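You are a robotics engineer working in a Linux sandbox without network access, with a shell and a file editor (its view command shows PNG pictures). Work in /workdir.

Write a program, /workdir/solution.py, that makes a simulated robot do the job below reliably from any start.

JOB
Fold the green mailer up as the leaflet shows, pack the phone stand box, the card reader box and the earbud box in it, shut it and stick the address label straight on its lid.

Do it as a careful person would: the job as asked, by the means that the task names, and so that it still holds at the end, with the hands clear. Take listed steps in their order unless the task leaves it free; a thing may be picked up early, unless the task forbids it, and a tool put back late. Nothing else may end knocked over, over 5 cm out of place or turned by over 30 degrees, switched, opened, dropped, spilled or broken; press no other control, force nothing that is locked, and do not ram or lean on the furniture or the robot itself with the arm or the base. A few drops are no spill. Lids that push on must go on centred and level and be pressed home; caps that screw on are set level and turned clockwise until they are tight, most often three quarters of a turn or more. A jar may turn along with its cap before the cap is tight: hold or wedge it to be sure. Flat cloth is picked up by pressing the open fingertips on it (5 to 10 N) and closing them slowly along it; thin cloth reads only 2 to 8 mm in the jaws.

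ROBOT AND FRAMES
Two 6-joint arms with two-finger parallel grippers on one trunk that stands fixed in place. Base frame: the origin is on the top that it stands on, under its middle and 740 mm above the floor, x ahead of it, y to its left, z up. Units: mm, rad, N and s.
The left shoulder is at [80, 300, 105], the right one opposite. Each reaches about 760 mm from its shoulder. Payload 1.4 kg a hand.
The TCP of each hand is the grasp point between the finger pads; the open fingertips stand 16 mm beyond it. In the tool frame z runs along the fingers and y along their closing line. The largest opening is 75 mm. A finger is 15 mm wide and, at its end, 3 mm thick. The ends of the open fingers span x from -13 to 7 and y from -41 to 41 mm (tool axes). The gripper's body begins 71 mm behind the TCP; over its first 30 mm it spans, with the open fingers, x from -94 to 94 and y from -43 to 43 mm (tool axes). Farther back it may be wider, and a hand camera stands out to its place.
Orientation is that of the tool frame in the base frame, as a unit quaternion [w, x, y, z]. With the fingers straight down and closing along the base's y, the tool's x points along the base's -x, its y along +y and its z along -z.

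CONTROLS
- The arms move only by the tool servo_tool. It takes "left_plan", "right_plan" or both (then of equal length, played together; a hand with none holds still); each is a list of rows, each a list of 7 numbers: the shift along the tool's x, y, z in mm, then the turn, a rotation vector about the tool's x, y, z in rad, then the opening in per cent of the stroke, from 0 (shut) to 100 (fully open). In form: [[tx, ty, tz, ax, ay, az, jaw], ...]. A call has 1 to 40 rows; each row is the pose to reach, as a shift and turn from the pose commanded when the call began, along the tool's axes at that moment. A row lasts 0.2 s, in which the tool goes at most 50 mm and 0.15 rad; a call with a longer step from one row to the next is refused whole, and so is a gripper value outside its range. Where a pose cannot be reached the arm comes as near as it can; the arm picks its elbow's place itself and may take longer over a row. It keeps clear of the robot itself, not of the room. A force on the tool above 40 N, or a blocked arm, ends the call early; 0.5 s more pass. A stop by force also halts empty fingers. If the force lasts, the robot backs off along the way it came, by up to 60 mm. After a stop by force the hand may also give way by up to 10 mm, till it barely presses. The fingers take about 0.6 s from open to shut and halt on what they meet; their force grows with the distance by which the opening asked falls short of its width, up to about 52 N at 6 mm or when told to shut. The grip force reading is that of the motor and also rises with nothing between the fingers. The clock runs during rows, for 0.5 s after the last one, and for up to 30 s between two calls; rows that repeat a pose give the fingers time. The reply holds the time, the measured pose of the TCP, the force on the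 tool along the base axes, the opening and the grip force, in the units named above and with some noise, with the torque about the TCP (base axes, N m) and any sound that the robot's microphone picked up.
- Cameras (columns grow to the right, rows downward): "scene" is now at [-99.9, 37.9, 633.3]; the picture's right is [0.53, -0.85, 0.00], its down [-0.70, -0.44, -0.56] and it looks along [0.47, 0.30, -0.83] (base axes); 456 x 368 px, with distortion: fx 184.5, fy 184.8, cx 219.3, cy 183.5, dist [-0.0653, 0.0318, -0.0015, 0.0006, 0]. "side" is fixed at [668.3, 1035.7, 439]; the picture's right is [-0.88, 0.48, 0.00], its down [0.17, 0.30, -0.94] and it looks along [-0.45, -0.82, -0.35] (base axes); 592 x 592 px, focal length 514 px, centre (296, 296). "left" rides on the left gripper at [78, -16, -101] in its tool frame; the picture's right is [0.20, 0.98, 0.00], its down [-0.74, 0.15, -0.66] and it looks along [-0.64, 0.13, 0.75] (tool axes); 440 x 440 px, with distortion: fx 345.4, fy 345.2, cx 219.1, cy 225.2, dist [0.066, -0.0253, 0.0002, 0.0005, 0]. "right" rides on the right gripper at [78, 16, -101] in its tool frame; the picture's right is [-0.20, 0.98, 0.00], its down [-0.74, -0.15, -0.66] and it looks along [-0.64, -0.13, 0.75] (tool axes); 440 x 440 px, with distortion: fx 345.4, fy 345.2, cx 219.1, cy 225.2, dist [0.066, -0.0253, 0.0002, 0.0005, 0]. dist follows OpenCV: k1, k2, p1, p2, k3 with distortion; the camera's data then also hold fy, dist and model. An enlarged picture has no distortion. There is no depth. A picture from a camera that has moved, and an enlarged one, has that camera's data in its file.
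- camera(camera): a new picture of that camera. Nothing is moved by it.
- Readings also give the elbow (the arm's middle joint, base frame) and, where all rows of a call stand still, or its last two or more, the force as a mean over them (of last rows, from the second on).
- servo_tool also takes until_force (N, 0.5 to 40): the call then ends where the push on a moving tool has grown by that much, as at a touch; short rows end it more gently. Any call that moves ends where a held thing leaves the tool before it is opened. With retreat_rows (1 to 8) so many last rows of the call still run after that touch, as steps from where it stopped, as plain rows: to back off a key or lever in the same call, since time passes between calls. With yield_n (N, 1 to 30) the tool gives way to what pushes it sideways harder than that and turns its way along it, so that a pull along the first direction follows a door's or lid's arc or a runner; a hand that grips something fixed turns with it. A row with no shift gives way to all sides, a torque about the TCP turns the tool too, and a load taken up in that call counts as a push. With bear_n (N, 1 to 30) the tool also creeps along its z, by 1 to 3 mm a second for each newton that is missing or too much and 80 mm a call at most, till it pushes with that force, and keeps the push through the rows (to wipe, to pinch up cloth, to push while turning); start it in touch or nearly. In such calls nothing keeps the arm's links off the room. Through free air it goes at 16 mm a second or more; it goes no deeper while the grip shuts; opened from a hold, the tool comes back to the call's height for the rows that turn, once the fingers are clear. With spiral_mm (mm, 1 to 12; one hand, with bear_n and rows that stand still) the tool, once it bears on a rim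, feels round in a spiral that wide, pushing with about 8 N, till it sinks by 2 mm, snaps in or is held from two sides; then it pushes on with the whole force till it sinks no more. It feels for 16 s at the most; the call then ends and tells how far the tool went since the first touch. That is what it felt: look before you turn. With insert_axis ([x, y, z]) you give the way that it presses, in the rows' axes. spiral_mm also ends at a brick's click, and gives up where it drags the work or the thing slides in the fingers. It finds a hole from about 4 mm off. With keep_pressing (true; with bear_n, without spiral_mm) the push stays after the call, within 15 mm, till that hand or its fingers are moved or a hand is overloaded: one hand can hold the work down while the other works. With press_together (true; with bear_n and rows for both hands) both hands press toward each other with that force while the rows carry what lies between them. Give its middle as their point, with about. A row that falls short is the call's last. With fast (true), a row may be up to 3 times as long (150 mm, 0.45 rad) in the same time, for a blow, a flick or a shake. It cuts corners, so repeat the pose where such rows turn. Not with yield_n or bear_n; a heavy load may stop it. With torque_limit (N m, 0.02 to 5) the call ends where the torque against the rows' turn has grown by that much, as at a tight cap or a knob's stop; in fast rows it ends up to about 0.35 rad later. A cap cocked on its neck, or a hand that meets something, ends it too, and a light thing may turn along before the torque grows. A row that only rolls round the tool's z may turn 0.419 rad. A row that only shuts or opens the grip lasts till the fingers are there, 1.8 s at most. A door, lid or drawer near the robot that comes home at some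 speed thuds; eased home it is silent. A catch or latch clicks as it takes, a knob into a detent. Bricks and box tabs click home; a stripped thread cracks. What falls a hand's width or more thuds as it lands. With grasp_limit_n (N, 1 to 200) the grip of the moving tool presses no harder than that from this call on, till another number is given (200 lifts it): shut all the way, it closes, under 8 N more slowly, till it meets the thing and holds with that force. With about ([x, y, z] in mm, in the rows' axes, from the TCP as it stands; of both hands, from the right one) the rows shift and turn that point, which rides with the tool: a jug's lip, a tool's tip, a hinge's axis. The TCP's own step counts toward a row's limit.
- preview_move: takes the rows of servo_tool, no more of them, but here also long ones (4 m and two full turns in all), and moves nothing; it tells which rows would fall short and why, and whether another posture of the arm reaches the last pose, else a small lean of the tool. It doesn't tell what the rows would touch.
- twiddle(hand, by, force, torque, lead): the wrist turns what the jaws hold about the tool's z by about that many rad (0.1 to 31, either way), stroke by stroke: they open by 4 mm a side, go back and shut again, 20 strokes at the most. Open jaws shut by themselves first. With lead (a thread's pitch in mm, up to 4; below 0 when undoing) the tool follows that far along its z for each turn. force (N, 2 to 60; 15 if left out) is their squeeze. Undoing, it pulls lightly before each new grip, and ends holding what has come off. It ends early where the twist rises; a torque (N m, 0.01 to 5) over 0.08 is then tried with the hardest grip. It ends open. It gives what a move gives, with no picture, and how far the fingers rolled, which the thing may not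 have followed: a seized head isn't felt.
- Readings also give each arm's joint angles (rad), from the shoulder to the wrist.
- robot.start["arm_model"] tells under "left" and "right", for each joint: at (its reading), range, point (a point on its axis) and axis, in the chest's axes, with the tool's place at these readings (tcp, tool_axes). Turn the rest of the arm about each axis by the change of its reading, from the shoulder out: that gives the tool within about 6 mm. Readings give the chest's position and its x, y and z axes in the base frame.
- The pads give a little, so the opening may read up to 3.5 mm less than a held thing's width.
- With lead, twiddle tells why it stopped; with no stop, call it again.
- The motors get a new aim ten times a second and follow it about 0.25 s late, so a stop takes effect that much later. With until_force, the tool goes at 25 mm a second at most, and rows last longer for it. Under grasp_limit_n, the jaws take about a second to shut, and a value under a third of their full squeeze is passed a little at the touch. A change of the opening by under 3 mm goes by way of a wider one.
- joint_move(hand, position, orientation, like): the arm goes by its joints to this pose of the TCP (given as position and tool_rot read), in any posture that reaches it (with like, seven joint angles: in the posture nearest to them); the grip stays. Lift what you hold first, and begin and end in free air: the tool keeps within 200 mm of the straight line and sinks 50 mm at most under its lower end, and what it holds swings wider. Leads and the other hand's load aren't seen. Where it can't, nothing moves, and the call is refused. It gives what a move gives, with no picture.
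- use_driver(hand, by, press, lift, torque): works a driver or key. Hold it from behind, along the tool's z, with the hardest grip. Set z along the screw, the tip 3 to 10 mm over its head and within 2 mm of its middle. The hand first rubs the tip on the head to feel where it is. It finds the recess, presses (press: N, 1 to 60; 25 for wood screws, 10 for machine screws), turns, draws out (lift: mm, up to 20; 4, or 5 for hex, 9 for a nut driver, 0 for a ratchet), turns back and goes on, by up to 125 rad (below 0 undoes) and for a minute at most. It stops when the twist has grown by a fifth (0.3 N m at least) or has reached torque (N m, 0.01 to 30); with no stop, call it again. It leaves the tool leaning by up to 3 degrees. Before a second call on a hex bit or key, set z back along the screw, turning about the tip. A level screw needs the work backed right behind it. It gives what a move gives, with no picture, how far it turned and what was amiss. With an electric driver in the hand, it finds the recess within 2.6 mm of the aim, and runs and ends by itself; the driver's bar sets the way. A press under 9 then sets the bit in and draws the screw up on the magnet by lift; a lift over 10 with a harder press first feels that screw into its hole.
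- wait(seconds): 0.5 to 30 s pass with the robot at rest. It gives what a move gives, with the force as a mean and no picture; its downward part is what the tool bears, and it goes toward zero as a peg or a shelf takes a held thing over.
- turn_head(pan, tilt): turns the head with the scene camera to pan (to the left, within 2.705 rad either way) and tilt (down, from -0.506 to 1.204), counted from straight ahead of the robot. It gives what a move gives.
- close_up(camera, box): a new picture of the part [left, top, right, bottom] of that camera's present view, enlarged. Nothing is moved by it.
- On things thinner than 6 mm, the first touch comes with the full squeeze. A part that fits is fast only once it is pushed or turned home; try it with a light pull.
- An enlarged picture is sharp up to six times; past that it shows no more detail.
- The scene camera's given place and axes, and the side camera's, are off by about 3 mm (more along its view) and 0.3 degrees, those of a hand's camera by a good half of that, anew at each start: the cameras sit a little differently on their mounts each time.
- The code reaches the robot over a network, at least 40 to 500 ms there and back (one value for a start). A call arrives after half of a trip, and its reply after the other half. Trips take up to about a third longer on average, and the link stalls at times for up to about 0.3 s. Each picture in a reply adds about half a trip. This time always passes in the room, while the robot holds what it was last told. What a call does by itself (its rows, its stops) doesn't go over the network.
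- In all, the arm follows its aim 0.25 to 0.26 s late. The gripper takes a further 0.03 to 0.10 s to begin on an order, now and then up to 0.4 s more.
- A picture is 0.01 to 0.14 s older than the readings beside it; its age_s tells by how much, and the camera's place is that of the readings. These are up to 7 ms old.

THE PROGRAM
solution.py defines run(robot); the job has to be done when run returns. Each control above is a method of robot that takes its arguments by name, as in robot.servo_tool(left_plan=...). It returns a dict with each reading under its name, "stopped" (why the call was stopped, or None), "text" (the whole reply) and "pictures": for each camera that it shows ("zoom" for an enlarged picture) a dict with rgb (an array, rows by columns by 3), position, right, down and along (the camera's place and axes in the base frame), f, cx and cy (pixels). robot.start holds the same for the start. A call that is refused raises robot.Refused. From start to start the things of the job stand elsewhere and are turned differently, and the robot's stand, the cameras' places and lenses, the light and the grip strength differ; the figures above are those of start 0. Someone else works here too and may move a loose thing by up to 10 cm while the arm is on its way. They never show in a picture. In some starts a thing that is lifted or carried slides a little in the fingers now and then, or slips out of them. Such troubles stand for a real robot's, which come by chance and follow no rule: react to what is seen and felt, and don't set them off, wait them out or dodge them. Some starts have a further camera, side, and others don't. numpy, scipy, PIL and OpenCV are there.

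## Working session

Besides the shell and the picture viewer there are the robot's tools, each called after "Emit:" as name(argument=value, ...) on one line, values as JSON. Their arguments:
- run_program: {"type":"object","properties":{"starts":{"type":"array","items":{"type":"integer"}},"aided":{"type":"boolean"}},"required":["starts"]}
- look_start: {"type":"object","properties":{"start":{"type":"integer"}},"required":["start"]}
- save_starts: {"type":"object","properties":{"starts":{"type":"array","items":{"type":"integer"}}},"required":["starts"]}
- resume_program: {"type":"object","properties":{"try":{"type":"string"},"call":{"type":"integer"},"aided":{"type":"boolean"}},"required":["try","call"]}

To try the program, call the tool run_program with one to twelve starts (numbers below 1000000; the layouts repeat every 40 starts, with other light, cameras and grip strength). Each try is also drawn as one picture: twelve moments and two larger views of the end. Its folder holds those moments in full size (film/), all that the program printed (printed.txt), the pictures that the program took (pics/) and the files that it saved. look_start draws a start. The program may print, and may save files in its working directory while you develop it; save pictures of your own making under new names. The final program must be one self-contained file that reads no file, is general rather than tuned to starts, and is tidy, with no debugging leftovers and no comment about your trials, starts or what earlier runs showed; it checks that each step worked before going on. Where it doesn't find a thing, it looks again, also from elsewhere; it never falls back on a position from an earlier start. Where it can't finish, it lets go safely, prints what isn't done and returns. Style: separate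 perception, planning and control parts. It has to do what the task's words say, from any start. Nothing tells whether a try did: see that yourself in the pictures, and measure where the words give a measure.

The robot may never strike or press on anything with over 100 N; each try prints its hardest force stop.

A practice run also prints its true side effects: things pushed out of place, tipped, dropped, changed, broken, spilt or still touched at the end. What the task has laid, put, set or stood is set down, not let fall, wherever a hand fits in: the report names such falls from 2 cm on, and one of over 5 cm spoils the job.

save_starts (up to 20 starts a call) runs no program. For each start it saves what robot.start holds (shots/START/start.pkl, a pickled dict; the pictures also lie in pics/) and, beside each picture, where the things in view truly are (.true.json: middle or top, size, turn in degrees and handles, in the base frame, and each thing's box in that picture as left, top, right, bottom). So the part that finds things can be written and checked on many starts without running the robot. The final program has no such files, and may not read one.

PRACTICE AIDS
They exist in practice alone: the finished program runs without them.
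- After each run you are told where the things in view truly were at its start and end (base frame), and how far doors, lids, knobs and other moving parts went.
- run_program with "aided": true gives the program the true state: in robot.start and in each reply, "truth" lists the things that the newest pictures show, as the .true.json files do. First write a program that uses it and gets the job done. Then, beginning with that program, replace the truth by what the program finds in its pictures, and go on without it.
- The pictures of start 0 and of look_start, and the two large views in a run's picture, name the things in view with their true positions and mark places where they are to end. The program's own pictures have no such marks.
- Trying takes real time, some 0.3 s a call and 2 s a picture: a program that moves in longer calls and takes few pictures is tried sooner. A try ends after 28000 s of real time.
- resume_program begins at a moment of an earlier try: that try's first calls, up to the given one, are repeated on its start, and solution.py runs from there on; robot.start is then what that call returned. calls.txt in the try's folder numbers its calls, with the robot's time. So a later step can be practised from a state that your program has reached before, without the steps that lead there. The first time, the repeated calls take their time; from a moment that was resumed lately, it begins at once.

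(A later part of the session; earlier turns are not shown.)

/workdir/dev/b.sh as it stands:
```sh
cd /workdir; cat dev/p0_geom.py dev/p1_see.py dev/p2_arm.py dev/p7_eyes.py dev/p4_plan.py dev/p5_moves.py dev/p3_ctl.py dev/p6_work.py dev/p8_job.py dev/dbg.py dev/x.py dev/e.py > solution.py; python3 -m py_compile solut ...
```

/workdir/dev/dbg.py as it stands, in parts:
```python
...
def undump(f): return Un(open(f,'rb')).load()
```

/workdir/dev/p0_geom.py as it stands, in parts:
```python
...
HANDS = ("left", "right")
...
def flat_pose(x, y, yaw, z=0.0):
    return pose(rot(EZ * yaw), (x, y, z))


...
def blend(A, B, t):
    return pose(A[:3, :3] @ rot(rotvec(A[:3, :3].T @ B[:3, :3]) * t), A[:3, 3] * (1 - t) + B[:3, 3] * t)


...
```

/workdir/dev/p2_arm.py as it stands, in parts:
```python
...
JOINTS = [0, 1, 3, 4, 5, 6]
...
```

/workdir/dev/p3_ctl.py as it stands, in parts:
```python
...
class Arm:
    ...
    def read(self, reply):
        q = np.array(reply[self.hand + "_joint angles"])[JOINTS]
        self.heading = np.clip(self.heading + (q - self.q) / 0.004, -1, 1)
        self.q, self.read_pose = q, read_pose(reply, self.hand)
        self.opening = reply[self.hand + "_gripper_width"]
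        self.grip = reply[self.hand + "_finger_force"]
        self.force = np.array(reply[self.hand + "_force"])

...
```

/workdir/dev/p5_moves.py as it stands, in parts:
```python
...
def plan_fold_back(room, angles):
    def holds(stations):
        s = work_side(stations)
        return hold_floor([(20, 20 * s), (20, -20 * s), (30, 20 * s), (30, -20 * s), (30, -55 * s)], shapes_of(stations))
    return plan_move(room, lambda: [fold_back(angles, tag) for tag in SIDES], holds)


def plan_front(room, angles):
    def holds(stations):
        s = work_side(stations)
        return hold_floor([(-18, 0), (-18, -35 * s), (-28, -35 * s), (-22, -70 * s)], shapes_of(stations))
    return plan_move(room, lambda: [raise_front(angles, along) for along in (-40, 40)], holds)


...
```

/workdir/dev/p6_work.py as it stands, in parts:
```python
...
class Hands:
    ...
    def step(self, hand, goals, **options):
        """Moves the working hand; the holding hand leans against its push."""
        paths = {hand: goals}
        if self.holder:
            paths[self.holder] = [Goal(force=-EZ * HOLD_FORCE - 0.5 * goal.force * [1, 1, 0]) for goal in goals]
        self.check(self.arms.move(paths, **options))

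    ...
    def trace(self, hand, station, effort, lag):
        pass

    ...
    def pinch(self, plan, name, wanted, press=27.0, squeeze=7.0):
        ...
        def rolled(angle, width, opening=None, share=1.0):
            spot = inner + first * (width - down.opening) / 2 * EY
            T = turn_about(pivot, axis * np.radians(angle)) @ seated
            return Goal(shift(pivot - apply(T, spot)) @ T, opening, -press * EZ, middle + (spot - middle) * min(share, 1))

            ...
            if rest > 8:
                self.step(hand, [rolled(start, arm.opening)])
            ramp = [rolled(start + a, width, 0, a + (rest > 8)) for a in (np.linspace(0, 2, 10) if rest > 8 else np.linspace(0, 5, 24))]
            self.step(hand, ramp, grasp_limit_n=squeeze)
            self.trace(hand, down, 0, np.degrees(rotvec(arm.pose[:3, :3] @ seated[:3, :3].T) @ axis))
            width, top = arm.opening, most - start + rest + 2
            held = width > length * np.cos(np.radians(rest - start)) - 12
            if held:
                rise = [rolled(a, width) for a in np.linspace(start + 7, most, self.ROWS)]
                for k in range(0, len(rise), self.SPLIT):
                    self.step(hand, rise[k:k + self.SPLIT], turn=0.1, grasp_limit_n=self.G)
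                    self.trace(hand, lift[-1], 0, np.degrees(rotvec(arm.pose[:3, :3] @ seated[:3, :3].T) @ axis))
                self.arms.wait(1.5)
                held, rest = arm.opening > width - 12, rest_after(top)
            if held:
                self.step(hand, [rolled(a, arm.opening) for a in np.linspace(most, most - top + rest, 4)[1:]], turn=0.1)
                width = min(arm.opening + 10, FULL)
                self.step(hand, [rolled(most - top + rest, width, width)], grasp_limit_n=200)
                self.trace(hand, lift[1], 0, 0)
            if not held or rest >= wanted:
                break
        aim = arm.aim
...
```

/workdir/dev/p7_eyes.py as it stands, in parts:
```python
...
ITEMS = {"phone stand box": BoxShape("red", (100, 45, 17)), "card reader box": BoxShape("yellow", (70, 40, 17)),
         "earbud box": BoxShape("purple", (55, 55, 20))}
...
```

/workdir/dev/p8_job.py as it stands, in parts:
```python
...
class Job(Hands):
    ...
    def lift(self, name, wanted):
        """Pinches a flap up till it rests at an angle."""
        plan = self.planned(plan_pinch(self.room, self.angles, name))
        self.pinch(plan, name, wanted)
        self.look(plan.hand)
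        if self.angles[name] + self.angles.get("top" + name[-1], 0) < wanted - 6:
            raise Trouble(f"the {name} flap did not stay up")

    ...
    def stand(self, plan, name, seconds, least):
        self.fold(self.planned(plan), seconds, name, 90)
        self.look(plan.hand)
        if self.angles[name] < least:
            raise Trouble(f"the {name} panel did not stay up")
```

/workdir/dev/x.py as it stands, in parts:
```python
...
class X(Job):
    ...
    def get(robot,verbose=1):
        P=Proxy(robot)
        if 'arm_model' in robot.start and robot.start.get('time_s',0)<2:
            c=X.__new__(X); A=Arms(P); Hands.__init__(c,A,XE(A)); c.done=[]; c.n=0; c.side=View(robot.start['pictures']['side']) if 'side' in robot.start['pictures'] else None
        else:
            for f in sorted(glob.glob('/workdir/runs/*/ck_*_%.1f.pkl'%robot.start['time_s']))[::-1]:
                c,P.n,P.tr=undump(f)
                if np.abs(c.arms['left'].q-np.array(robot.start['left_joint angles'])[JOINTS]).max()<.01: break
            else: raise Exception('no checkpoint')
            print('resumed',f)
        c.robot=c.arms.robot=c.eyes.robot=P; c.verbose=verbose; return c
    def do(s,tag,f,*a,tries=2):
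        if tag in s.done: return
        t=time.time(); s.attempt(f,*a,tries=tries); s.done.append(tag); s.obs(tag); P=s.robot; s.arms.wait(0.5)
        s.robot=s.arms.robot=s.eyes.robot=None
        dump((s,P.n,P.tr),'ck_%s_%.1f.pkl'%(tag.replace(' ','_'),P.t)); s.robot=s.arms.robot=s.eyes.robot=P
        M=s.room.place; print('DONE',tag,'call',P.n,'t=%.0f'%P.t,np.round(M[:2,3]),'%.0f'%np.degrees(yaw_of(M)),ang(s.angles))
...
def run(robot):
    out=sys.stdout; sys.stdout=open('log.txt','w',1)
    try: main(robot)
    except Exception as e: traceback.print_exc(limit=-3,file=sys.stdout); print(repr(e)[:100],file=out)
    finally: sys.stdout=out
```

```bash
cd /workdir; python3 - <<'E'
s=open('dev/x.py').read()
old=s[s.index("            for f in sorted(glob.glob('/workdir/runs/*/ck_"):s.index("            else: raise Exception('no checkpoint')")]
s=s.replace(old,"""            t0=robot.start['time_s']; print('t0',t0)
            for f in sorted(glob.glob('/workdir/runs/*/ck_*.pkl'),key=lambda f:(abs(float(f.split('_')[-1][:-4])-t0)//3,-int(f.split('/')[3][:3])))[:12]:
                c,P.n,P.tr=undump(f); e=max(np.abs(c.arms[h].q-np.array(robot.start[h+'_joint angles'])[JOINTS]).max() for h in HANDS)
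                if e<.02: break
""")
open('dev/x.py','w').write(s)
E
sh dev/b.sh; cat runs/039_start18/calls.txt | tail -3
```

```text
32 63.8 s camera
33 64.0 s close_up
34 65.2 s wait
```

Emit:
resume_program(try="038_start18", call=34, aided=true)

```text
start 18: the program ran to its end; ended at 105 s after 24 calls; force stops 0; side effects: none; picture: runs/040_start18/film.png
truly, at the start (base frame, mm): green mailer middle [271.0, 169.0, 2.0], turned 103.0 degrees; phone stand box middle [226.0, -181.0, 9.0], turned -142.0 degrees; green mailer inside top [267.0, 168.0, 3.0], turned 103.0 degrees; card reader box middle [108.0, -107.0, 9.0], turned -79.0 degrees; earbud box middle [344.0, -295.0, 10.0], turned -116.0 degrees; address label middle [263.0, 490.0, 75.0], turned 51.0 degrees; green mailer right front ear middle [332.0, 314.0, 2.0], turned to -0.0 degrees (shut 90.0, open 0.0); green mailer front wall middle [362.0, 190.0, 2.0], turned to 0.0 degrees (shut 90.0, open 0.0); green mailer right outer wall middle [240.0, 301.0, 2.0], turned to 0.0 degrees (shut 90.0, open 0.0); green mailer right wall top middle [232.0, 336.0, 2.0], turned to 0.0 degrees (shut 90.0, open 0.0); green mailer right inner wall middle [224.0, 371.0, 2.0], turned to 0.0 degrees (shut 90.0, open 0.0); green mailer left front ear middle [391.0, 66.0, 2.0], turned to -0.0 degrees (shut 90.0, open 0.0); green mailer right back ear middle [152.0, 272.0, 2.0], turned to 0.0 degrees (shut 90.0, open 0.0); label feeder middle [235.0, 514.0, 38.0], turned 51.0 degrees; green mailer back wall middle [179.0, 147.0, 2.0], turned to -0.0 degrees (shut 90.0, open 0.0); green mailer left inner wall middle [319.0, -33.0, 2.0], turned to 0.0 degrees (shut 90.0, open 0.0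)
truly, at the end (base frame, mm): green mailer middle [276.0, 172.0, 2.0], turned 104.0 degrees; phone stand box middle [226.0, -181.0, 9.0], turned -142.0 degrees; green mailer inside top [272.0, 171.0, 3.0], turned 104.0 degrees; card reader box middle [108.0, -107.0, 9.0], turned -79.0 degrees; earbud box middle [344.0, -295.0, 10.0], turned -116.0 degrees; address label middle [263.0, 490.0, 75.0], turned 51.0 degrees; green mailer front wall middle [367.0, 195.0, 2.0], turned to 0.2 degrees (shut 90.0, open 0.0); green mailer back wall middle [185.0, 149.0, 2.0], turned to -0.0 degrees (shut 90.0, open 0.0); green mailer left outer wall middle [309.0, 40.0, 2.0], turned to 0.0 degrees (shut 90.0, open 0.0); green mailer left front ear middle [397.0, 71.0, 2.0], turned to 0.0 degrees (shut 90.0, open 0.0); green mailer left back ear middle [218.0, 25.0, 2.0], turned to 0.0 degrees (shut 90.0, open 0.0); green mailer left wall top middle [318.0, 5.0, 2.0], turned to -0.0 degrees (shut 90.0, open 0.0); green mailer right outer wall middle [243.0, 304.0, 2.0], turned to 0.0 degrees (shut 90.0, open 0.0); green mailer right front ear middle [335.0, 318.0, 2.0], turned to 0.1 degrees (shut 90.0, open 0.0); green mailer left inner wall middle [327.0, -29.0, 2.0], turned to -0.0 degrees (shut 90.0, open 0.0); green mailer right back ear middle [155.0, 273.0, 2.0], turned to 0.0 degrees (shut 90.0, open 0.0)
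truly, parts that move: green mailer right front ear turns from 90 (shut) to 0 (open) degrees: -0 at the start, -0 to 0.1 on the way, 0.1 at the end; green mailer front wall turns from 90 (shut) to 0 (open) degrees: 0 at the start, 0 to 10.7 on the way, 0.2 at the end; green mailer right outer wall turns from 90 (shut) to 0 (open) degrees: 0 at the start, 0 to 0.1 on the way, 0 at the end; green mailer right wall top turns from 90 (shut) to 0 (open) degrees: 0 at the start, 0 to 0 on the way, -0 at the end; green mailer right inner wall turns from 90 (shut) to 0 (open) degrees: 0 at the start, 0 to 0 on the way, 0 at the end; green mailer left front ear turns from 90 (shut) to 0 (open) degrees: -0 at the start, -0 to -0 on the way, 0 at the end; green mailer right back ear turns from 90 (shut) to 0 (open) degrees: 0 at the start, 0 to 0 on the way, 0 at the end; green mailer back wall turns from 90 (shut) to 0 (open) degrees: -0 at the start, -0 to -0 on the way, -0 at the end
Trouble('the front flap did not stay up')
```

```bash
cd /workdir; R=$(ls -d runs/* | tail -1); echo $R; cat $R/log.txt | cut -c1-200
```

```text
runs/040_start18
t0 65.2
resumed /workdir/runs/038_start18/ck_survey_65.9.pkl
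PLAN left 0.4 b0 d90 -> b0 d35 
  near [ 94 -26  13] e [ 0  0 -1] f0 l0.0 w75.1 g0 [-2  0 -2] M[ 1 -1] y-0 t0 
  feel 0.6
  feel -2.6
  down [ 92 -26   5] e [-3  0  2] f0 l4.9 w70.5 g6 [ 3 -2 19] M[ 2 -1] y-0 t0 front=5
  lift [ 91 -26   8] e [ 14   0 -23] f0 l9.8 w70.4 g6 [ 3 -2 20] M[ 2 -1] y-0 t0 front=11
  lift [ 84 -25  10] e [  7   1 -22] f0 l15.1 w52.2 g0 [-1 -2 16] M[ 4 -1] y-0 t0 
  lift [ 78 -24   9] e [  1   2 -22] f0 l20.0 w27.1 g0 [-2 -1 10] M[ 7 -1] y1 t0 
  lift [ 75 -24   8] e [ -2   2 -23] f0 l25.4 w11.6 g0 [ 1 -4  6] M[12 -1] y1 t0 
  lift [ 69 -24   6] e [ -7   2 -25] f0 l30.3 w0.0 g0 [ 3 -4  0] M[11  0] y1 t0 
  lift [ 65 -22   7] e [-12   4 -24] f0 l35.6 w0.0 g0 [ 2 -4  0] M[9 1] y1 t0 
  lift [ 62 -22   7] e [-14   4 -24] f0 l41.4 w0.0 g0 [ 2 -4  0] M[8 1] y1 t0 
  lift [ 59 -22   7] e [-17   4 -24] f0 l47.2 w0.0 g0 [0 1 4] M[7 1] y1 t0 
lift: the front flap did not stay up
Traceback (most recent call last):
  File "solution.py", line 2178, in do
    t=time.time(); s.attempt(f,*a,tries=tries); s.done.append(tag); s.obs(tag); P=s.robot; s.arms.wait(0.5)
                   ~~~~~~~~~^^^^^^^^^^^^^^^^^^
  File "solution.py", line 2005, in attempt
    return step(*args)
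  File "solution.py", line 2078, in lift
    raise Trouble(f"the {name} flap did not stay up")
<run_path>.Trouble: the front flap did not stay up
```

```bash
cd /workdir; python3 - <<'E'
s=open('dev/p6_work.py').read()
old=s[s.index("                rise = [rolled(a, width) for a in np.linspace(start + 7"):s.index("                held, rest = arm.opening > width - 12")]
s=s.replace(old,"""                self.step(hand, [rolled(a, width) for a in np.r_[start + 5, start + 5, np.linspace(start + 7, most, 14)]], turn=0.1, hold=8, grasp_limit_n=16)
                self.trace(hand, lift[-1], 0, 0)
""")
open('dev/p6_work.py','w').write(s)
E
cat > dev/e.py <<'E'
def main(robot):
    c=X.get(robot,1)
    c.do('survey',c.survey)
    W=flat_pose(300,100,np.radians(8))
    for n in ITEMS: c.do('park '+n[:4],c.park,n,[blend(c.room.place,W,t) for t in (0,.5,1)])
    c.do('pf',c.lift,'front',45)
    c.do('slide',c.move_mailer,W)
    c.do('pb',c.lift,'back',22)
    c.do('back',lambda:c.stand(plan_fold_back(c.room,c.angles),'back',20,80),tries=1)
    c.do('front',lambda:c.stand(plan_front(c.room,c.angles),'front',20,80),tries=1)
E
sh dev/b.sh; cat dev/p4_plan.py
```

```text
# ----------------------------------------------------------------------------
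# Planning, part 1: what is in the way. Things are prisms, the robot is balls.
# ----------------------------------------------------------------------------

SOFT = {"lid": 6, "wing+": 12, "wing-": 12, "tuck": 20}  # how far these give way, without harm, once they are in the air
FAR = 25.0  # clearances are not told apart beyond this


class Solid:
    """A convex outline drawn out along the z of a pose."""

    def __init__(self, T, outline, low, high):
        self.pose, self.outline, self.low, self.high = T, np.asarray(outline, float), low, high
        self.back = inv(T).astype(np.float32)
        self.extents = (self.outline @ FAN).max(0).astype(np.float32)
        self.middle = apply(T, [*self.outline.mean(0), (low + high) / 2])
        self.raised = self.middle[2] > 40
        self.radius = np.hypot(np.linalg.norm(self.outline - self.outline.mean(0), axis=1).max(), (high - low) / 2)

    @property
    def corners(self):
        return apply(self.pose, [(*xy, z) for xy in self.outline for z in (self.low, self.high)])

    def clearance(self, centres, radii):
        """Which balls come near, and how near."""
        rise = np.abs(centres @ self.back[2, :3] + (self.back[2, 3] - (self.low + self.high) / 2)) - (self.high - self.low) / 2
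        near = np.flatnonzero(rise - radii < FAR)
        rise = rise[near]
        aside = ((centres[near] @ self.back[:2, :3].T + self.back[:2, 3]) @ FAN - self.extents).max(1)
        return near, np.where((rise > 0) & (aside > 0), np.hypot(rise, aside), np.maximum(rise, aside)) - radii[near]


def rectangle(length, width):
    return np.array([(1, 1), (-1, 1), (-1, -1), (1, -1)]) * [length / 2, width / 2]


class Box(Solid):
    """A box of a length, width and height that stands on the plane of its pose."""

    def __init__(self, T, size):
        super().__init__(T, rectangle(*size[:2]), 0, size[2])
        self.size = size


def card_solids(place, angles):
    return {name: Solid(T, PANELS[name].outline, 0, CARD) for name, T in panel_poses(place, angles).items()}


def hand_balls():
    """Rows of x, y, z in the tool frame with the jaws shut, radius, and the side of the finger that carries the ball."""
    balls = []
    for side in (1, -1):
        corners = finger_points(0, side).reshape(len(FINGER), 4, 3)
        for z in (TIP, 8, 0, -8, -16, -24, -33, -42, -51):
            section = np.array([[np.interp(-z, -FINGER[:, 0], corners[:, i, k]) for k in range(3)] for i in range(4)])
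            points = section if z > -10 else [*section, section[[0, 2]].mean(0), section[[1, 3]].mean(0)]
            balls += [(*p, 0, side) for p in points]
        balls += [(x, side * 13, -58, 14, side) for x in (-82, -57, -31, -5)]
    balls += [(x, y, -68, 14, 0) for x in (-85, -57, -31, -5) for y in (-31, 0, 31)]
    balls += [(-44, 0, z, 34, 0) for z in (-100, -130, -160)] + [(-82, 0, -88, 22, 0)]
    return np.array(balls, float)


HAND = hand_balls()
ARM_RADII = np.array([20, 7, 7, 35, 35, 32, 36, 34, 34, 34, 34, 38, 46, 38, 38, 38, 40])
TIP_RANGE = np.r_[TIP - HAND[:, 2], np.full(len(ARM_RADII), 120.0)]
# Balls are blown up the more, the farther they are from the fingertips, for the doubt in their place.
RADII = (np.r_[HAND[:, 3], ARM_RADII] + np.clip(TIP_RANGE / 25, 0, 4)).astype(np.float32)
IS_TIP = TIP_RANGE < 10
IS_FINGER = np.r_[HAND[:, 4] != 0, np.zeros(len(ARM_RADII), bool)] & (TIP_RANGE < 62)
COARSE = np.flatnonzero((RADII > 6) | (TIP_RANGE == 0) | (TIP_RANGE == 24) | (TIP_RANGE == 49))
POLE = np.array([(0, 0, 20, 48), (0, 0, 65, 38)] + [(-155 * t, 0, 100 + 430 * t, 24) for t in np.linspace(0, 1, 16)]
                + [(-160, 0, 570, 25), (-150, 0, 630, 75)], float)


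def arm_balls(kin, q, opening):
    """Centres of the balls of hand and arm, for true joint angles."""
    T, places, turns = kin.chain(q)
    local = HAND[:, :3] + np.outer(HAND[:, 4], EY) * opening / 2
    camera = np.array([84, -17 * kin.side, -108])
    local = np.vstack([local, camera, [(45, -11 * kin.side, -109), (12, -6 * kin.side, -110)]])
    hand = local @ np.swapaxes(T[..., :3, :3], -1, -2) + T[..., None, :3, 3]
    shoulder, elbow, wrist, centre = (places[..., i, :] for i in range(1, 5))
    under = -kin.side * turns[..., 4, :]
    fore = (wrist - elbow) / np.hypot(kin.FORE, kin.CRANK)
    crank = elbow + 58 * np.cross(fore, turns[..., 2, :]) + 25 * fore
    links = [centre - 55 * under, centre - 85 * under, (wrist + centre) / 2 - 35 * under, wrist]
    links += [wrist + (crank - wrist) * t for t in (0.2, 0.4, 0.6, 0.8, 1.0)] + [elbow]
    links += [elbow + (shoulder - elbow) * t for t in (0.25, 0.5, 0.75, 1.0)]
    return np.concatenate([hand, np.stack(links, -2)], -2).astype(np.float32)


def coarse(centres):
    """Rows of centre and radius that stand for an arm, in one pose or many, as an obstacle."""
    centres = centres[..., COARSE, :]
    return np.c_[centres.reshape(-1, 3), np.broadcast_to(np.maximum(RADII[COARSE], 10), centres.shape[:-1]).ravel()]


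def clearance(centres, solids, balls=(), touch=(), grip=()):
    """The least clearance of each of some arm poses from the table, solids and balls.

    The fingertips may touch what is named in `touch`, the whole fingers what is named in `grip`."""
    count = len(centres)
    flat, radii = centres.reshape(-1, 3), np.tile(RADII, count)
    least = np.minimum(flat[:, 2] - radii, FAR)
    if "table" in touch:
        least[np.tile(IS_TIP, count)] = FAR
    low, high = flat.min(0) - 60, flat.max(0) + 60
    for name, solid in solids.items():
        if np.linalg.norm(np.clip(solid.middle, low, high) - solid.middle) < solid.radius:
            near, free = solid.clearance(flat, radii)
            free += SOFT.get(name, 0) * solid.raised
            if name in touch or name in grip:
                free[(IS_FINGER if name in grip else IS_TIP)[near % len(RADII)]] = FAR
            least[near] = np.minimum(least[near], free)
    least = least.reshape(count, -1).min(1)
    balls = np.vstack([POLE, *balls]).astype(np.float32)
    balls = balls[np.linalg.norm(np.clip(balls[:, :3], low, high) - balls[:, :3], axis=1) < balls[:, 3]]
    some = np.flatnonzero(least > -FAR)
    if len(balls) and len(some):
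        mine = centres[some][:, COARSE].reshape(-1, 3)
        square = (mine ** 2).sum(1)[:, None] + (balls[:, :3] ** 2).sum(1) - 2 * mine @ balls[:, :3].T
        free = (np.sqrt(np.maximum(square, 0)) - balls[:, 3]).min(1).reshape(len(some), -1) - np.maximum(RADII[COARSE], 10)
        least[some] = np.minimum(least[some], free.min(1))
    return least


def load_clearance(T, load, solids, balls=()):
    """The least clearance of some points of the tool frame, in each of some tool poses."""
    points = (load @ np.swapaxes(T[:, :3, :3], 1, 2) + T[:, None, :3, 3]).reshape(-1, 3).astype(np.float32)
    balls = np.vstack([POLE, *balls])
    least = np.minimum(points[:, 2], (np.linalg.norm(points[:, None] - balls[:, :3], axis=2) - balls[:, 3]).min(1))
    for solid in solids.values():
        near, free = solid.clearance(points, np.zeros(len(points)))
        least[near] = np.minimum(least[near], free)
    return np.minimum(least.reshape(len(T), -1).min(1), FAR)


def own_clearance(kin, centres):
    """How far each hand pose keeps from its own arm's base and upper arm."""
    hand = centres[:, COARSE[COARSE < len(HAND) + 5]]
    column = np.concatenate([centres[:, -3:], np.broadcast_to(np.float32([*kin.base[:2], 30]), (len(centres), 1, 3))], 1)
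    distance = np.linalg.norm(hand[:, :, None] - column[:, None], axis=-1).min(2)
    return (distance - RADII[COARSE[COARSE < len(HAND) + 5]]).min(1) - 48


# ----------------------------------------------------------------------------
# Planning, part 2: choosing tool poses and ways through free air
# ----------------------------------------------------------------------------

def tool_axes(bearing, dip, roll=0.0):
    """Tool axes for fingers that point along a bearing and dip under the level, all in degrees.

    With no roll the camera is uppermost and the jaws close levelly; at 90 they close in the upright plane."""
    a, b, c = (np.radians(v)[..., None] for v in np.broadcast_arrays(*map(np.float64, (bearing, dip, roll))))
    ahead = np.cos(a) * EX + np.sin(a) * EY
    z, up = np.cos(b) * ahead - np.sin(b) * EZ, np.sin(b) * ahead + np.cos(b) * EZ
    x = np.cos(c) * up + np.sin(c) * np.cross(z, up)
    return np.stack([x, np.cross(z, x), z], -1).reshape(-1, 3, 3)


def grid(*values):
    return [v.ravel() for v in np.meshgrid(*values, indexing="ij")]


def all_axes(dips):
    """Tool axes spread evenly over all bearings and rolls."""
    bearings = [np.linspace(0, 360, max(1, int(26 * np.cos(np.radians(dip)))), endpoint=False) for dip in dips]
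    return np.vstack([tool_axes(*grid(b, dip, np.arange(0, 360, 18))) for b, dip in zip(bearings, dips)])


ANY_AXES = all_axes((90, 77, 64, 51, 38, 25, 12))
LOW_AXES = all_axes((51, 42, 34, 26, 19, 12))


def poses_at(axes_, point, spot):
    """The tool poses with these axes that put a spot of the tool at a point."""
    T = np.zeros((len(axes_), 4, 4))
    T[:, :3, :3], T[:, 3, 3] = axes_, 1
    T[:, :3, 3] = point - (axes_ @ np.asarray(spot, float)[..., None])[..., 0]
    return T


def tip_corners(opening, side):
    """Corners of one fingertip, or with side 0 of both."""
    return np.vstack([finger_points(opening, s)[0] for s in ((side,) if side else (1, -1))])


def touching(axes_, point, push, opening=0.0, side=0):
    """The tool poses in which a fingertip, pushing along a direction, just meets a face at a point."""
    corners = tip_corners(opening, side)
    lead = ((push @ axes_) @ (corners - corners.mean(0)).T).max(1)
    return poses_at(axes_, point - lead[:, None] * push, corners.mean(0))


class Station:
    """One stop of a move: the tool poses to choose from, in the mailer's frame, and what holds there."""

    def __init__(self, poses, opening, angles, touch=(), grip=(), push=None, spot=(0, 0, TIP), bias=0.0, tag=None, keep=False):
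        self.poses, self.opening, self.angles = poses, opening, angles
        self.touch, self.grip, self.push, self.spot, self.tag = touch, grip, push, np.array(spot, float), tag
        self.bias = np.broadcast_to(bias, len(poses))
        self.keep = keep  # the choice made at the station before holds here too
        self.place = None  # where the mailer lies by then, if it is moved
        self.swing = 1.2  # how far a joint may turn on the way here
        self.pose = None

    def like(self, poses, **changes):
        other = Station(poses, self.opening, self.angles, self.touch, self.grip, None, self.spot, keep=True)
        other.__dict__.update(changes)
        return other


class Room:
    """The arms' models, the mailer's place and the other things, as a plan sees them."""

    def __init__(self, kins, place, things):
        self.kins, self.place, self.things = kins, place, things

    def solids(self, angles, place=None):
        return {**self.things, **card_solids(self.place if place is None else place, angles)}

    def place_at(self, station):
        return self.place if station.place is None else station.place

    def rate(self, hand, station, which, balls=()):
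        """The cost of some of a station's poses, endless where they cannot be taken, and their joint angles."""
        kin, T = self.kins[hand], self.place_at(station) @ station.poses[which]
        q, slack = kin.solve(T)[0], kin.slack(T)
        cost = np.full(len(T), np.inf)
        ok = np.flatnonzero((slack > 0.04) & (np.abs(q[:, 4] - np.pi / 2) < 1.35) & np.isfinite(station.bias[which]))
        if len(ok):
            centres = arm_balls(kin, q[ok], station.opening)
            free = np.minimum(clearance(centres, self.solids(station.angles, station.place), balls, station.touch, station.grip), own_clearance(kin, centres))
            cost[ok] = np.where(free > 0, 3 * np.exp(-np.maximum(free, 0) / 5), np.inf) + 2 * np.exp(-slack[ok] / 0.08) + station.bias[which][ok]
        return cost, q

    def chain(self, hand, stations, balls=(), turn=0.42):
        """Picks one pose at each station so that the tool turns little between them. Returns the cost."""
        trail, which, total, q = [], None, None, None
        for before, station in zip([None] + stations, stations):
            if before is None:
                which, origin = np.arange(len(station.poses)), None
                total, q = self.rate(hand, station, which, balls)
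            elif station.keep:
                cost, q_now = self.rate(hand, station, which, balls)
                origin, total, q = np.arange(len(which)), total + np.where(np.abs(q_now - q).max(1) < station.swing, cost, np.inf), q_now
            else:
                a, b = before.poses[which, :3, :3].reshape(-1, 9), station.poses[:, :3, :3].reshape(-1, 9)
                apart = np.sqrt(np.maximum(3 - a @ b.T, 0))
                which = np.flatnonzero(apart.min(0) < turn)
                cost, q_now = self.rate(hand, station, which, balls)
                which, cost, q_now = (v[np.isfinite(cost)] for v in (which, cost, q_now))
                apart = apart[:, which]
                jump = np.abs(q[:, None, 3:] - q_now[None, :, 3:]).max(2)
                ways = np.where((apart < turn) & (jump < 0.8), total[:, None] + 6 * apart ** 2 + 2 * jump ** 2, np.inf)
                origin, total, q = ways.argmin(0), ways.min(0) + cost, q_now
            best = np.argsort(total)[:250]
            best = best[np.isfinite(total[best])]
            if not len(best):
                self.stuck, self.trail = len(trail), trail
                return np.inf
            which, total, q = which[best], total[best], q[best]
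            trail.append((which, None if origin is None else origin[best]))
        at = 0
        for station, (which, origin) in zip(stations[::-1], trail[::-1]):
            station.pose = station.poses[which[at]]
            at = None if origin is None else origin[at]
        return total[0] / len(stations)

    def sweep(self, hand, stations):
        """The balls that an arm passes through at its chosen poses."""
        kin = self.kins[hand]
        return np.vstack([coarse(arm_balls(kin, kin.solve(self.place_at(s) @ s.pose)[0], s.opening)) for s in stations])


def route(kin, start, goal, openings, solids, balls, rng, load=None):
    """True joint angles and jaw openings to pass through from start to goal in free air, or None.

    The load is points of what the hand carries, in the tool frame."""
    swings = np.array([450, 450, 400, 300, 220, 130])

    def free(q, opening):
        centres = arm_balls(kin, q, opening)
        least = np.minimum(clearance(centres, solids, balls), own_clearance(kin, centres))
        return least if load is None else np.minimum(least, load_clearance(kin.forward(q), load, solids, balls))

    def raised(q):
        T = kin.forward(q)
        moves = ((30, 0), (0, 30), (60, 0), (0, 60), (40, 60), (110, 0), (90, 70), (200, 0))
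        return [kin.solve(shift(up * EZ - back * T[:3, 2]) @ T)[0] for up, back in moves]

    def clear(j, i):
        q = np.linspace(nodes[i], nodes[j], 2 + int(np.abs(nodes[i] - nodes[j]) @ swings / 22))
        wanted = np.full(len(q), 14.0)
        for end in (0, 1):
            wanted = np.minimum(wanted, at_ends[end] - 1.5 + np.abs(q - nodes[end]) @ swings / 25)
        return all((free(q, opening) >= wanted).all() for opening in {jaw(i), jaw(j)})

    def jaw(node):
        return openings[0] if node == 0 or 2 <= node < 10 else openings[1]

    nodes = np.array([start, goal])
    at_ends, verdicts = [free(nodes[[end]], openings[end])[0] for end in (0, 1)], {}
    for extra in (0, 25, 80, 150):
        if extra:
            more = start + (goal - start) * rng.random((extra, 1)) + rng.normal(0, 1, (extra, 6)) * [.35, .35, .35, .5, .5, .6] - [0, .3, .1, 0, 0, 0]
            more = np.vstack([raised(start), raised(goal), more]) if extra == 25 else more
            more = np.clip(more, kin.low + 0.06, kin.high - 0.06)
            more[:, 4] = np.clip(more[:, 4], 0.25, np.pi - 0.25)
            nodes = np.vstack([nodes, more[(free(more, openings[1]) > 14) | (np.arange(len(more)) < 16 * (extra == 25))]])
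        length = np.linalg.norm((nodes[:, None] - nodes) * [2, 2, 2, 1, 1, 0.7], axis=2) + 0.15
        for _ in range(80):
            for (i, j), good in verdicts.items():
                if not good:
                    length[i, j] = length[j, i] = np.inf
            before = dijkstra(length, indices=0, return_predecessors=True)[1]
            if before[1] < 0:
                break
            way = [1]
            while way[-1]:
                way.append(before[way[-1]])
            for edge in zip(way, way[1:]):
                if edge not in verdicts:
                    verdicts[edge] = clear(*edge)
                if not verdicts[edge]:
                    break
            else:
                return [(nodes[node], jaw(node)) for node in way[-2::-1]]
    return None
```

Emit:
run_program(starts=[18,23,24], aided=true)

```text
start 18: the program ran to its end; ended at 190 s after 110 calls; force stops 0; side effects: none; picture: runs/041_start18/film.png
truly, at the start (base frame, mm): green mailer middle [271.0, 169.0, 2.0], turned 103.0 degrees; phone stand box middle [226.0, -181.0, 9.0], turned -142.0 degrees; green mailer inside top [267.0, 168.0, 3.0], turned 103.0 degrees; card reader box middle [108.0, -107.0, 9.0], turned -79.0 degrees; earbud box middle [344.0, -295.0, 10.0], turned -116.0 degrees; address label middle [263.0, 490.0, 75.0], turned 51.0 degrees; green mailer right front ear middle [332.0, 314.0, 2.0], turned to -0.0 degrees (shut 90.0, open 0.0); green mailer front wall middle [362.0, 190.0, 2.0], turned to 0.0 degrees (shut 90.0, open 0.0); green mailer right outer wall middle [240.0, 301.0, 2.0], turned to 0.0 degrees (shut 90.0, open 0.0); green mailer right wall top middle [232.0, 336.0, 2.0], turned to 0.0 degrees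 (shut 90.0, open 0.0); green mailer right inner wall middle [224.0, 371.0, 2.0], turned to 0.0 degrees (shut 90.0, open 0.0); green mailer left front ear middle [391.0, 66.0, 2.0], turned to -0.0 degrees (shut 90.0, open 0.0); green mailer right back ear middle [152.0, 272.0, 2.0], turned to 0.0 degrees (shut 90.0, open 0.0); label feeder middle [235.0, 514.0, 38.0], turned 51.0 degrees; green mailer back wall middle [179.0, 147.0, 2.0], turned to -0.0 degrees (shut 90.0, open 0.0); green mailer left inner wall middle [319.0, -33.0, 2.0], turned to 0.0 degrees (shut 90.0, open 0.0)
truly, at the end (base frame, mm): green mailer middle [264.0, 169.0, 2.0], turned 103.0 degrees; phone stand box middle [122.0, -471.0, 9.0], turned 179.0 degrees; green mailer inside top [260.0, 168.0, 3.0], turned 103.0 degrees; card reader box middle [75.0, 548.0, 9.0], turned 0.0 degrees; earbud box middle [344.0, -295.0, 10.0], turned -116.0 degrees; address label middle [263.0, 490.0, 75.0], turned 51.0 degrees; green mailer front wall middle [355.0, 190.0, 2.0], turned to 0.1 degrees (shut 90.0, open 0.0); green mailer left outer wall middle [294.0, 36.0, 2.0], turned to 0.0 degrees (shut 90.0, open 0.0); green mailer back wall middle [172.0, 147.0, 2.0], turned to -0.0 degrees (shut 90.0, open 0.0); green mailer left front ear middle [383.0, 65.0, 2.0], turned to 0.0 degrees (shut 90.0, open 0.0); green mailer left wall top middle [302.0, 1.0, 2.0], turned to 0.0 degrees (shut 90.0, open 0.0); green mailer left back ear middle [202.0, 24.0, 2.0], turned to 0.1 degrees (shut 90.0, open 0.0); green mailer right outer wall middle [233.0, 301.0, 2.0], turned to 0.0 degrees (shut 90.0, open 0.0); green mailer right front ear middle [326.0, 314.0, 2.0], turned to 0.0 degrees (shut 90.0, open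 0.0); green mailer left inner wall middle [310.0, -33.0, 2.0], turned to -0.0 degrees (shut 90.0, open 0.0); green mailer right back ear middle [145.0, 272.0, 2.0], turned to 0.2 degrees (shut 90.0, open 0.0)
truly, parts that move: green mailer right front ear turns from 90 (shut) to 0 (open) degrees: -0 at the start, -0 to -0 on the way, 0 at the end; green mailer front wall turns from 90 (shut) to 0 (open) degrees: 0 at the start, 0 to 5.5 on the way, 0.1 at the end; green mailer right outer wall turns from 90 (shut) to 0 (open) degrees: 0 at the start, 0 to 0 on the way, 0 at the end; green mailer right wall top turns from 90 (shut) to 0 (open) degrees: 0 at the start, 0 to 0 on the way, -0 at the end; green mailer right inner wall turns from 90 (shut) to 0 (open) degrees: 0 at the start, 0 to 0 on the way, 0 at the end; green mailer left front ear turns from 90 (shut) to 0 (open) degrees: -0 at the start, -0 to -0 on the way, 0 at the end; green mailer right back ear turns from 90 (shut) to 0 (open) degrees: 0 at the start, 0 to 0.2 on the way, 0.2 at the end; green mailer back wall turns from 90 (shut) to 0 (open) degrees: -0 at the start, -0 to -0 on the way, -0 at the end
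Trouble('the front flap did not stay up')

start 23: the program ran to its end; ended at 264 s after 171 calls; force stops 0; side effects: none; picture: runs/041_start23/film.png
truly, at the start (base frame, mm): green mailer middle [259.0, 95.0, 2.0], turned 86.0 degrees; phone stand box middle [284.0, -264.0, 9.0], turned 64.0 degrees; green mailer inside top [255.0, 95.0, 3.0], turned 86.0 degrees; card reader box middle [3.0, -109.0, 9.0], turned 95.0 degrees; earbud box middle [328.0, -152.0, 10.0], turned -24.0 degrees; address label middle [266.0, 519.0, 75.0], turned 106.0 degrees; green mailer right front ear middle [360.0, 216.0, 2.0], turned to -0.0 degrees (shut 90.0, open 0.0); green mailer right inner wall middle [272.0, 301.0, 2.0], turned to 0.0 degrees (shut 90.0, open 0.0); green mailer right wall top middle [270.0, 266.0, 2.0], turned to 0.0 degrees (shut 90.0, open 0.0); green mailer right outer wall middle [268.0, 230.0, 2.0], turned to 0.0 degrees (shut 90.0, open 0.0); green mailer front wall middle [352.0, 89.0, 2.0], turned to 0.0 degrees (shut 90.0, open 0.0); green mailer right back ear middle [175.0, 228.0, 2.0], turned to 0.0 degrees (shut 90.0, open 0.0); green mailer left inner wall middle [246.0, -112.0, 2.0], turned to 0.0 degrees (shut 90.0, open 0.0); label feeder middle [230.0, 509.0, 38.0], turned 106.0 degrees; green mailer left front ear middle [343.0, -38.0, 2.0], turned to -0.0 degrees (shut 90.0, open 0.0); green mailer left wall top middle [248.0, -77.0, 2.0], turned to 0.0 degrees (shut 90.0, open 0.0)
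truly, at the end (base frame, mm): green mailer middle [293.0, 100.0, 2.0], turned 97.0 degrees; phone stand box middle [325.0, -373.0, 9.0], turned 0.0 degrees; green mailer inside top [289.0, 99.0, 3.0], turned 97.0 degrees; card reader box middle [3.0, -109.0, 9.0], turned 95.0 degrees; earbud box middle [245.0, -471.0, 10.0], turned 0.0 degrees; address label middle [266.0, 519.0, 75.0], turned 106.0 degrees; green mailer left outer wall middle [309.0, -35.0, 2.0], turned to -0.0 degrees (shut 90.0, open 0.0); green mailer left front ear middle [379.0, -18.0, 31.0], turned to -1.2 degrees (shut 90.0, open 0.0); green mailer left wall top middle [314.0, -71.0, 2.0], turned to 0.4 degrees (shut 90.0, open 0.0); green mailer left back ear middle [216.0, -38.0, 5.0], turned to 7.6 degrees (shut 90.0, open 0.0); green mailer left inner wall middle [318.0, -106.0, 2.0], turned to 0.2 degrees (shut 90.0, open 0.0); green mailer front wall middle [364.0, 108.0, 32.0], turned to 72.1 degrees (shut 90.0, open 0.0); green mailer back wall middle [199.0, 88.0, 2.0], turned to 0.0 degrees (shut 90.0, open 0.0); green mailer left lid wing middle [121.0, -39.0, 2.0], turned to 0.1 degrees (shut 90.0, open 0.0); green mailer lid middle [108.0, 77.0, 2.0], turned to 0.1 degrees (shut 90.0, open 0.0); green mailer right front ear middle [349.0, 235.0, 31.0], turned to -1.2 degrees (shut 90.0, open 0.0)
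truly, parts that move: green mailer right front ear turns from 90 (shut) to 0 (open) degrees: -0 at the start, -1.6 to -0 on the way, -1.2 at the end; green mailer right inner wall turns from 90 (shut) to 0 (open) degrees: 0 at the start, -0.1 to 0.3 on the way, 0.3 at the end; green mailer right wall top turns from 90 (shut) to 0 (open) degrees: 0 at the start, -0.1 to 0.3 on the way, 0.3 at the end; green mailer right outer wall turns from 90 (shut) to 0 (open) degrees: 0 at the start, 0 to 0.8 on the way, 0 at the end; green mailer front wall turns from 90 (shut) to 0 (open) degrees: 0 at the start, 0 to 136.1 on the way, 72.1 at the end; green mailer right back ear turns from 90 (shut) to 0 (open) degrees: 0 at the start, 0 to 0.1 on the way, 0.1 at the end; green mailer left inner wall turns from 90 (shut) to 0 (open) degrees: 0 at the start, 0 to 0.2 on the way, 0.2 at the end; green mailer left front ear turns from 90 (shut) to 0 (open) degrees: -0 at the start, -1.6 to -0 on the way, -1.2 at the end
Trouble('the back flap did not stay up')

start 24: the program ran to its end; ended at 104 s after 62 calls; force stops 0; side effects: none; picture: runs/041_start24/film.png
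truly, at the start (base frame, mm): green mailer middle [240.0, 168.0, 2.0], turned 104.0 degrees; phone stand box middle [167.0, -195.0, 9.0], turned 4.0 degrees; green mailer inside top [236.0, 167.0, 3.0], turned 104.0 degrees; card reader box middle [37.0, -104.0, 9.0], turned -95.0 degrees; earbud box middle [349.0, -216.0, 10.0], turned -43.0 degrees; address label middle [193.0, 537.0, 75.0], turned 92.0 degrees; green mailer right front ear middle [299.0, 315.0, 2.0], turned to -0.0 degrees (shut 90.0, open 0.0); green mailer front wall middle [331.0, 191.0, 2.0], turned to 0.0 degrees (shut 90.0, open 0.0); green mailer right outer wall middle [207.0, 300.0, 2.0], turned to 0.0 degrees (shut 90.0, open 0.0); green mailer right wall top middle [198.0, 335.0, 2.0], turned to 0.0 degrees (shut 90.0, open 0.0); green mailer right inner wall middle [190.0, 369.0, 2.0], turned to 0.0 degrees (shut 90.0, open 0.0); green mailer left front ear middle [361.0, 67.0, 2.0], turned to -0.0 degrees (shut 90.0, open 0.0); green mailer right back ear middle [119.0, 269.0, 2.0], turned to 0.0 degrees (shut 90.0, open 0.0); green mailer left inner wall middle [291.0, -33.0, 2.0], turned to 0.0 degrees (shut 90.0, open 0.0); green mailer left outer wall middle [274.0, 36.0, 2.0], turned to 0.0 degrees (shut 90.0, open 0.0); green mailer back wall middle [149.0, 145.0, 2.0], turned to -0.0 degrees (shut 90.0, open 0.0)
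truly, at the end (base frame, mm): green mailer middle [240.0, 168.0, 2.0], turned 104.0 degrees; phone stand box middle [297.0, -349.0, 9.0], turned 0.0 degrees; green mailer inside top [236.0, 167.0, 3.0], turned 104.0 degrees; card reader box middle [37.0, -104.0, 9.0], turned -95.0 degrees; earbud box middle [349.0, -216.0, 10.0], turned -43.0 degrees; address label middle [193.0, 537.0, 75.0], turned 92.0 degrees; green mailer left lid wing middle [87.0, 10.0, 2.0], turned to 0.0 degrees (shut 90.0, open 0.0); green mailer left back ear middle [182.0, 22.0, 2.0], turned to 0.0 degrees (shut 90.0, open 0.0); green mailer tuck flap middle [-27.0, 101.0, 2.0], turned to -0.0 degrees (shut 90.0, open 0.0); green mailer lid middle [59.0, 123.0, 2.0], turned to -0.0 degrees (shut 90.0, open 0.0); green mailer left inner wall middle [291.0, -33.0, 2.0], turned to 0.0 degrees (shut 90.0, open 0.0); green mailer left wall top middle [282.0, 2.0, 2.0], turned to 0.0 degrees (shut 90.0, open 0.0); label feeder middle [157.0, 536.0, 38.0], turned 92.0 degrees; green mailer back wall middle [149.0, 145.0, 2.0], turned to -0.0 degrees (shut 90.0, open 0.0); green mailer left outer wall middle [274.0, 36.0, 2.0], turned to 0.0 degrees (shut 90.0, open 0.0); green mailer right lid wing middle [30.0, 235.0, 2.0], turned to 0.0 degrees (shut 90.0, open 0.0)
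truly, parts that move: green mailer right front ear turns from 90 (shut) to 0 (open) degrees: -0 at the start, -0 to -0 on the way, -0 at the end; green mailer front wall turns from 90 (shut) to 0 (open) degrees: 0 at the start, 0 to 0 on the way, 0 at the end; green mailer right outer wall turns from 90 (shut) to 0 (open) degrees: 0 at the start, 0 to 0 on the way, 0 at the end; green mailer right wall top turns from 90 (shut) to 0 (open) degrees: 0 at the start, 0 to 0 on the way, 0 at the end; green mailer right inner wall turns from 90 (shut) to 0 (open) degrees: 0 at the start, 0 to 0 on the way, 0 at the end; green mailer left front ear turns from 90 (shut) to 0 (open) degrees: -0 at the start, -0 to -0 on the way, -0 at the end; green mailer right back ear turns from 90 (shut) to 0 (open) degrees: 0 at the start, 0 to 0 on the way, 0 at the end; green mailer left inner wall turns from 90 (shut) to 0 (open) degrees: 0 at the start, 0 to 0 on the way, 0 at the end
Trouble('the card reader box is not where it was')
```

```bash
cd /workdir; cat > dev/l.sh <<'E'
# l.sh [n]: logs of the newest run(s)
N=$(ls /workdir/runs | tail -1 | cut -c1-3); for R in /workdir/runs/${N}_*; do echo == $(basename $R); grep -v '^ *[~^]*$' $R/log.txt | grep -v '^  File\|^Traceback\|^    [a-z]' | cut -c1-${2:-170} | tail -${1:-200}; done
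E
sh dev/l.sh
```

```text
== 041_start18
DONE survey call 34 t=66 [270. 169.] 13 
DONE park phon call 53 t=91 [269. 169.] 13 
DONE park card call 74 t=132 [269. 169.] 13 
DONE park earb call 75 t=134 [269. 169.] 13 
PLAN left 0.4 b0 d90 -> b0 d35 
  near [ 94 -28  14] e [-1 -2  0] f0 l0.0 w73.2 g0 [ 2 -2 -2] M[ 2 -1] y-0 t0 
  feel 1.1
  feel -2.6
  down [ 92 -27   5] e [-2 -1  2] f0 l5.2 w66.6 g6 [ 4 -2 13] M[ 3 -1] y-0 t0 front=6
  lift [ 61 -24   8] e [-16   2 -24] f0 l0.0 w0.0 g45 [-1  5  0] M[-2  0] y-0 t0 
lift: the front flap did not stay up
PLAN left 0.4 b0 d90 -> b0 d35 
  near [ 94 -26  15] e [0 0 1] f0 l0.0 w74.1 g0 [-1  1 -1] M[3 0] y-0 t0 
  feel 0.6
  feel -2.6
  down [ 93 -26   5] e [-1  0  2] f0 l5.2 w67.3 g8 [ 4 -3 13] M[4 0] y-0 t0 front=5
  lift [ 62 -24   7] e [-15   2 -24] f0 l0.0 w0.1 g44 [0 0 1] M[0 1] y-0 t0 
lift: the front flap did not stay up
<run_path>.Trouble: the front flap did not stay up
== 041_start23
DONE survey call 33 t=60 [257.  94.] -4 
DONE park phon call 52 t=87 [257.  94.] -4 
DONE park card call 53 t=88 [257.  94.] -4 
DONE park earb call 72 t=110 [257.  94.] -4 
PLAN left 0.4 b0 d90 -> b0 d35 
  near [94 25 14] e [0 1 0] f0 l0.0 w74.8 g0 [-2  1 -1] M[3 1] y-0 t0 
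  feel 1.2
  feel -2.1
  down [93 25  5] e [-2  1  2] f0 l5.5 w67.9 g8 [ 4 -2 20] M[3 1] y-0 t0 front=6
  lift [61 29  8] e [-16   5 -23] f0 l0.0 w0.1 g42 [ 1 -1  1] M[3 1] y-0 t0 front=6
lift: the front flap did not stay up
PLAN left 0.4 b0 d90 -> b0 d35 
  near [94 23 15] e [-1 -1  1] f0 l0.0 w74.2 g0 [-4  4 -2] M[4 0] y-0 t0 
  feel 0.7
  feel -2.8
  down [93 24  4] e [-1  0  1] f0 l5.4 w65.7 g9 [ 4 -1 15] M[5 1] y-0 t0 front=11
  lift [76 23 27] e [-1 -1 -4] f0 l0.0 w59.4 g14 [ 2 -1 13] M[1 0] y-0 t0 front=60
  lift [89 25 15] e [ 0  1 -1] f0 l0.0 w68.1 g0 [-2 -1 14] M[1 0] y-0 t0 front=25
  down [88 23  2] e [-6 -1 -1] f0 l3.4 w57.9 g9 [ 3 -2 18] M[1 0] y-0 t0 front=26
  lift [60 26  7] e [-17   2 -24] f0 l0.0 w2.3 g17 [-1 -1  8] M[7 1] y-1 t0 front=136
   see left False 0/30 err [25  0] 0.2
   see scene False 24/209 err [25  0] 0.2
DONE pf call 118 t=188 [255.  95.] -4 front=127 back=5
PLAN left 0.1 b0 d90 -> b0 d90 
  astride [75  0 25] e [-3  0  1] f0 l0.0 w75.1 g0 [1 0 2] M[3 1] y1 t0 front=72
DONE slide call 132 t=209 [296. 101.] 8 front=72
PLAN left 0.8 b-90 d66 -> b-151 d32 
  near [ -93 -124   16] e [ 0  0 -1] f0 l0.0 w74.8 g0 [-2  6 -1] M[2 0] y-0 t0 
  feel 0.4
  feel -1.8
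  down [ -94 -115    4] e [-1  9 -1] f0 l5.5 w68.3 g8 [-4  2 22] M[ 1 -1] y-0 t0 back=4 be-=5
  lift [ -64 -116    9] e [ 10   7 -23] f0 l0.0 w0.0 g0 [-1  2  1] M[ 0 -1] y-0 t0 
lift: the back flap did not stay up
PLAN left 0.8 b-90 d66 -> b-151 d32 
  near [ -93 -124   17] e [0 0 0] f0 l0.0 w72.9 g0 [ 0 -1  2] M[2 0] y0 t0 
  feel 0.9
  feel -1.8
  down [ -94 -118    5] e [-1  6  0] f0 l5.8 w65.9 g8 [-4  2 21] M[ 1 -1] y-1 t0 back=4 be-=8
  lift [ -62 -117    8] e [ 12   6 -24] f0 l0.0 w0.0 g27 [ 4 -4  2] M[1 0] y-1 t0 be-=8
lift: the back flap did not stay up
<run_path>.Trouble: the back flap did not stay up
== 041_start24
DONE survey call 34 t=63 [239. 167.] 14 
DONE park phon call 53 t=92 [238. 167.] 14 
park: the card reader box is not where it was
park: the card reader box is not where it was
<run_path>.Trouble: the card reader box is not where it was
```

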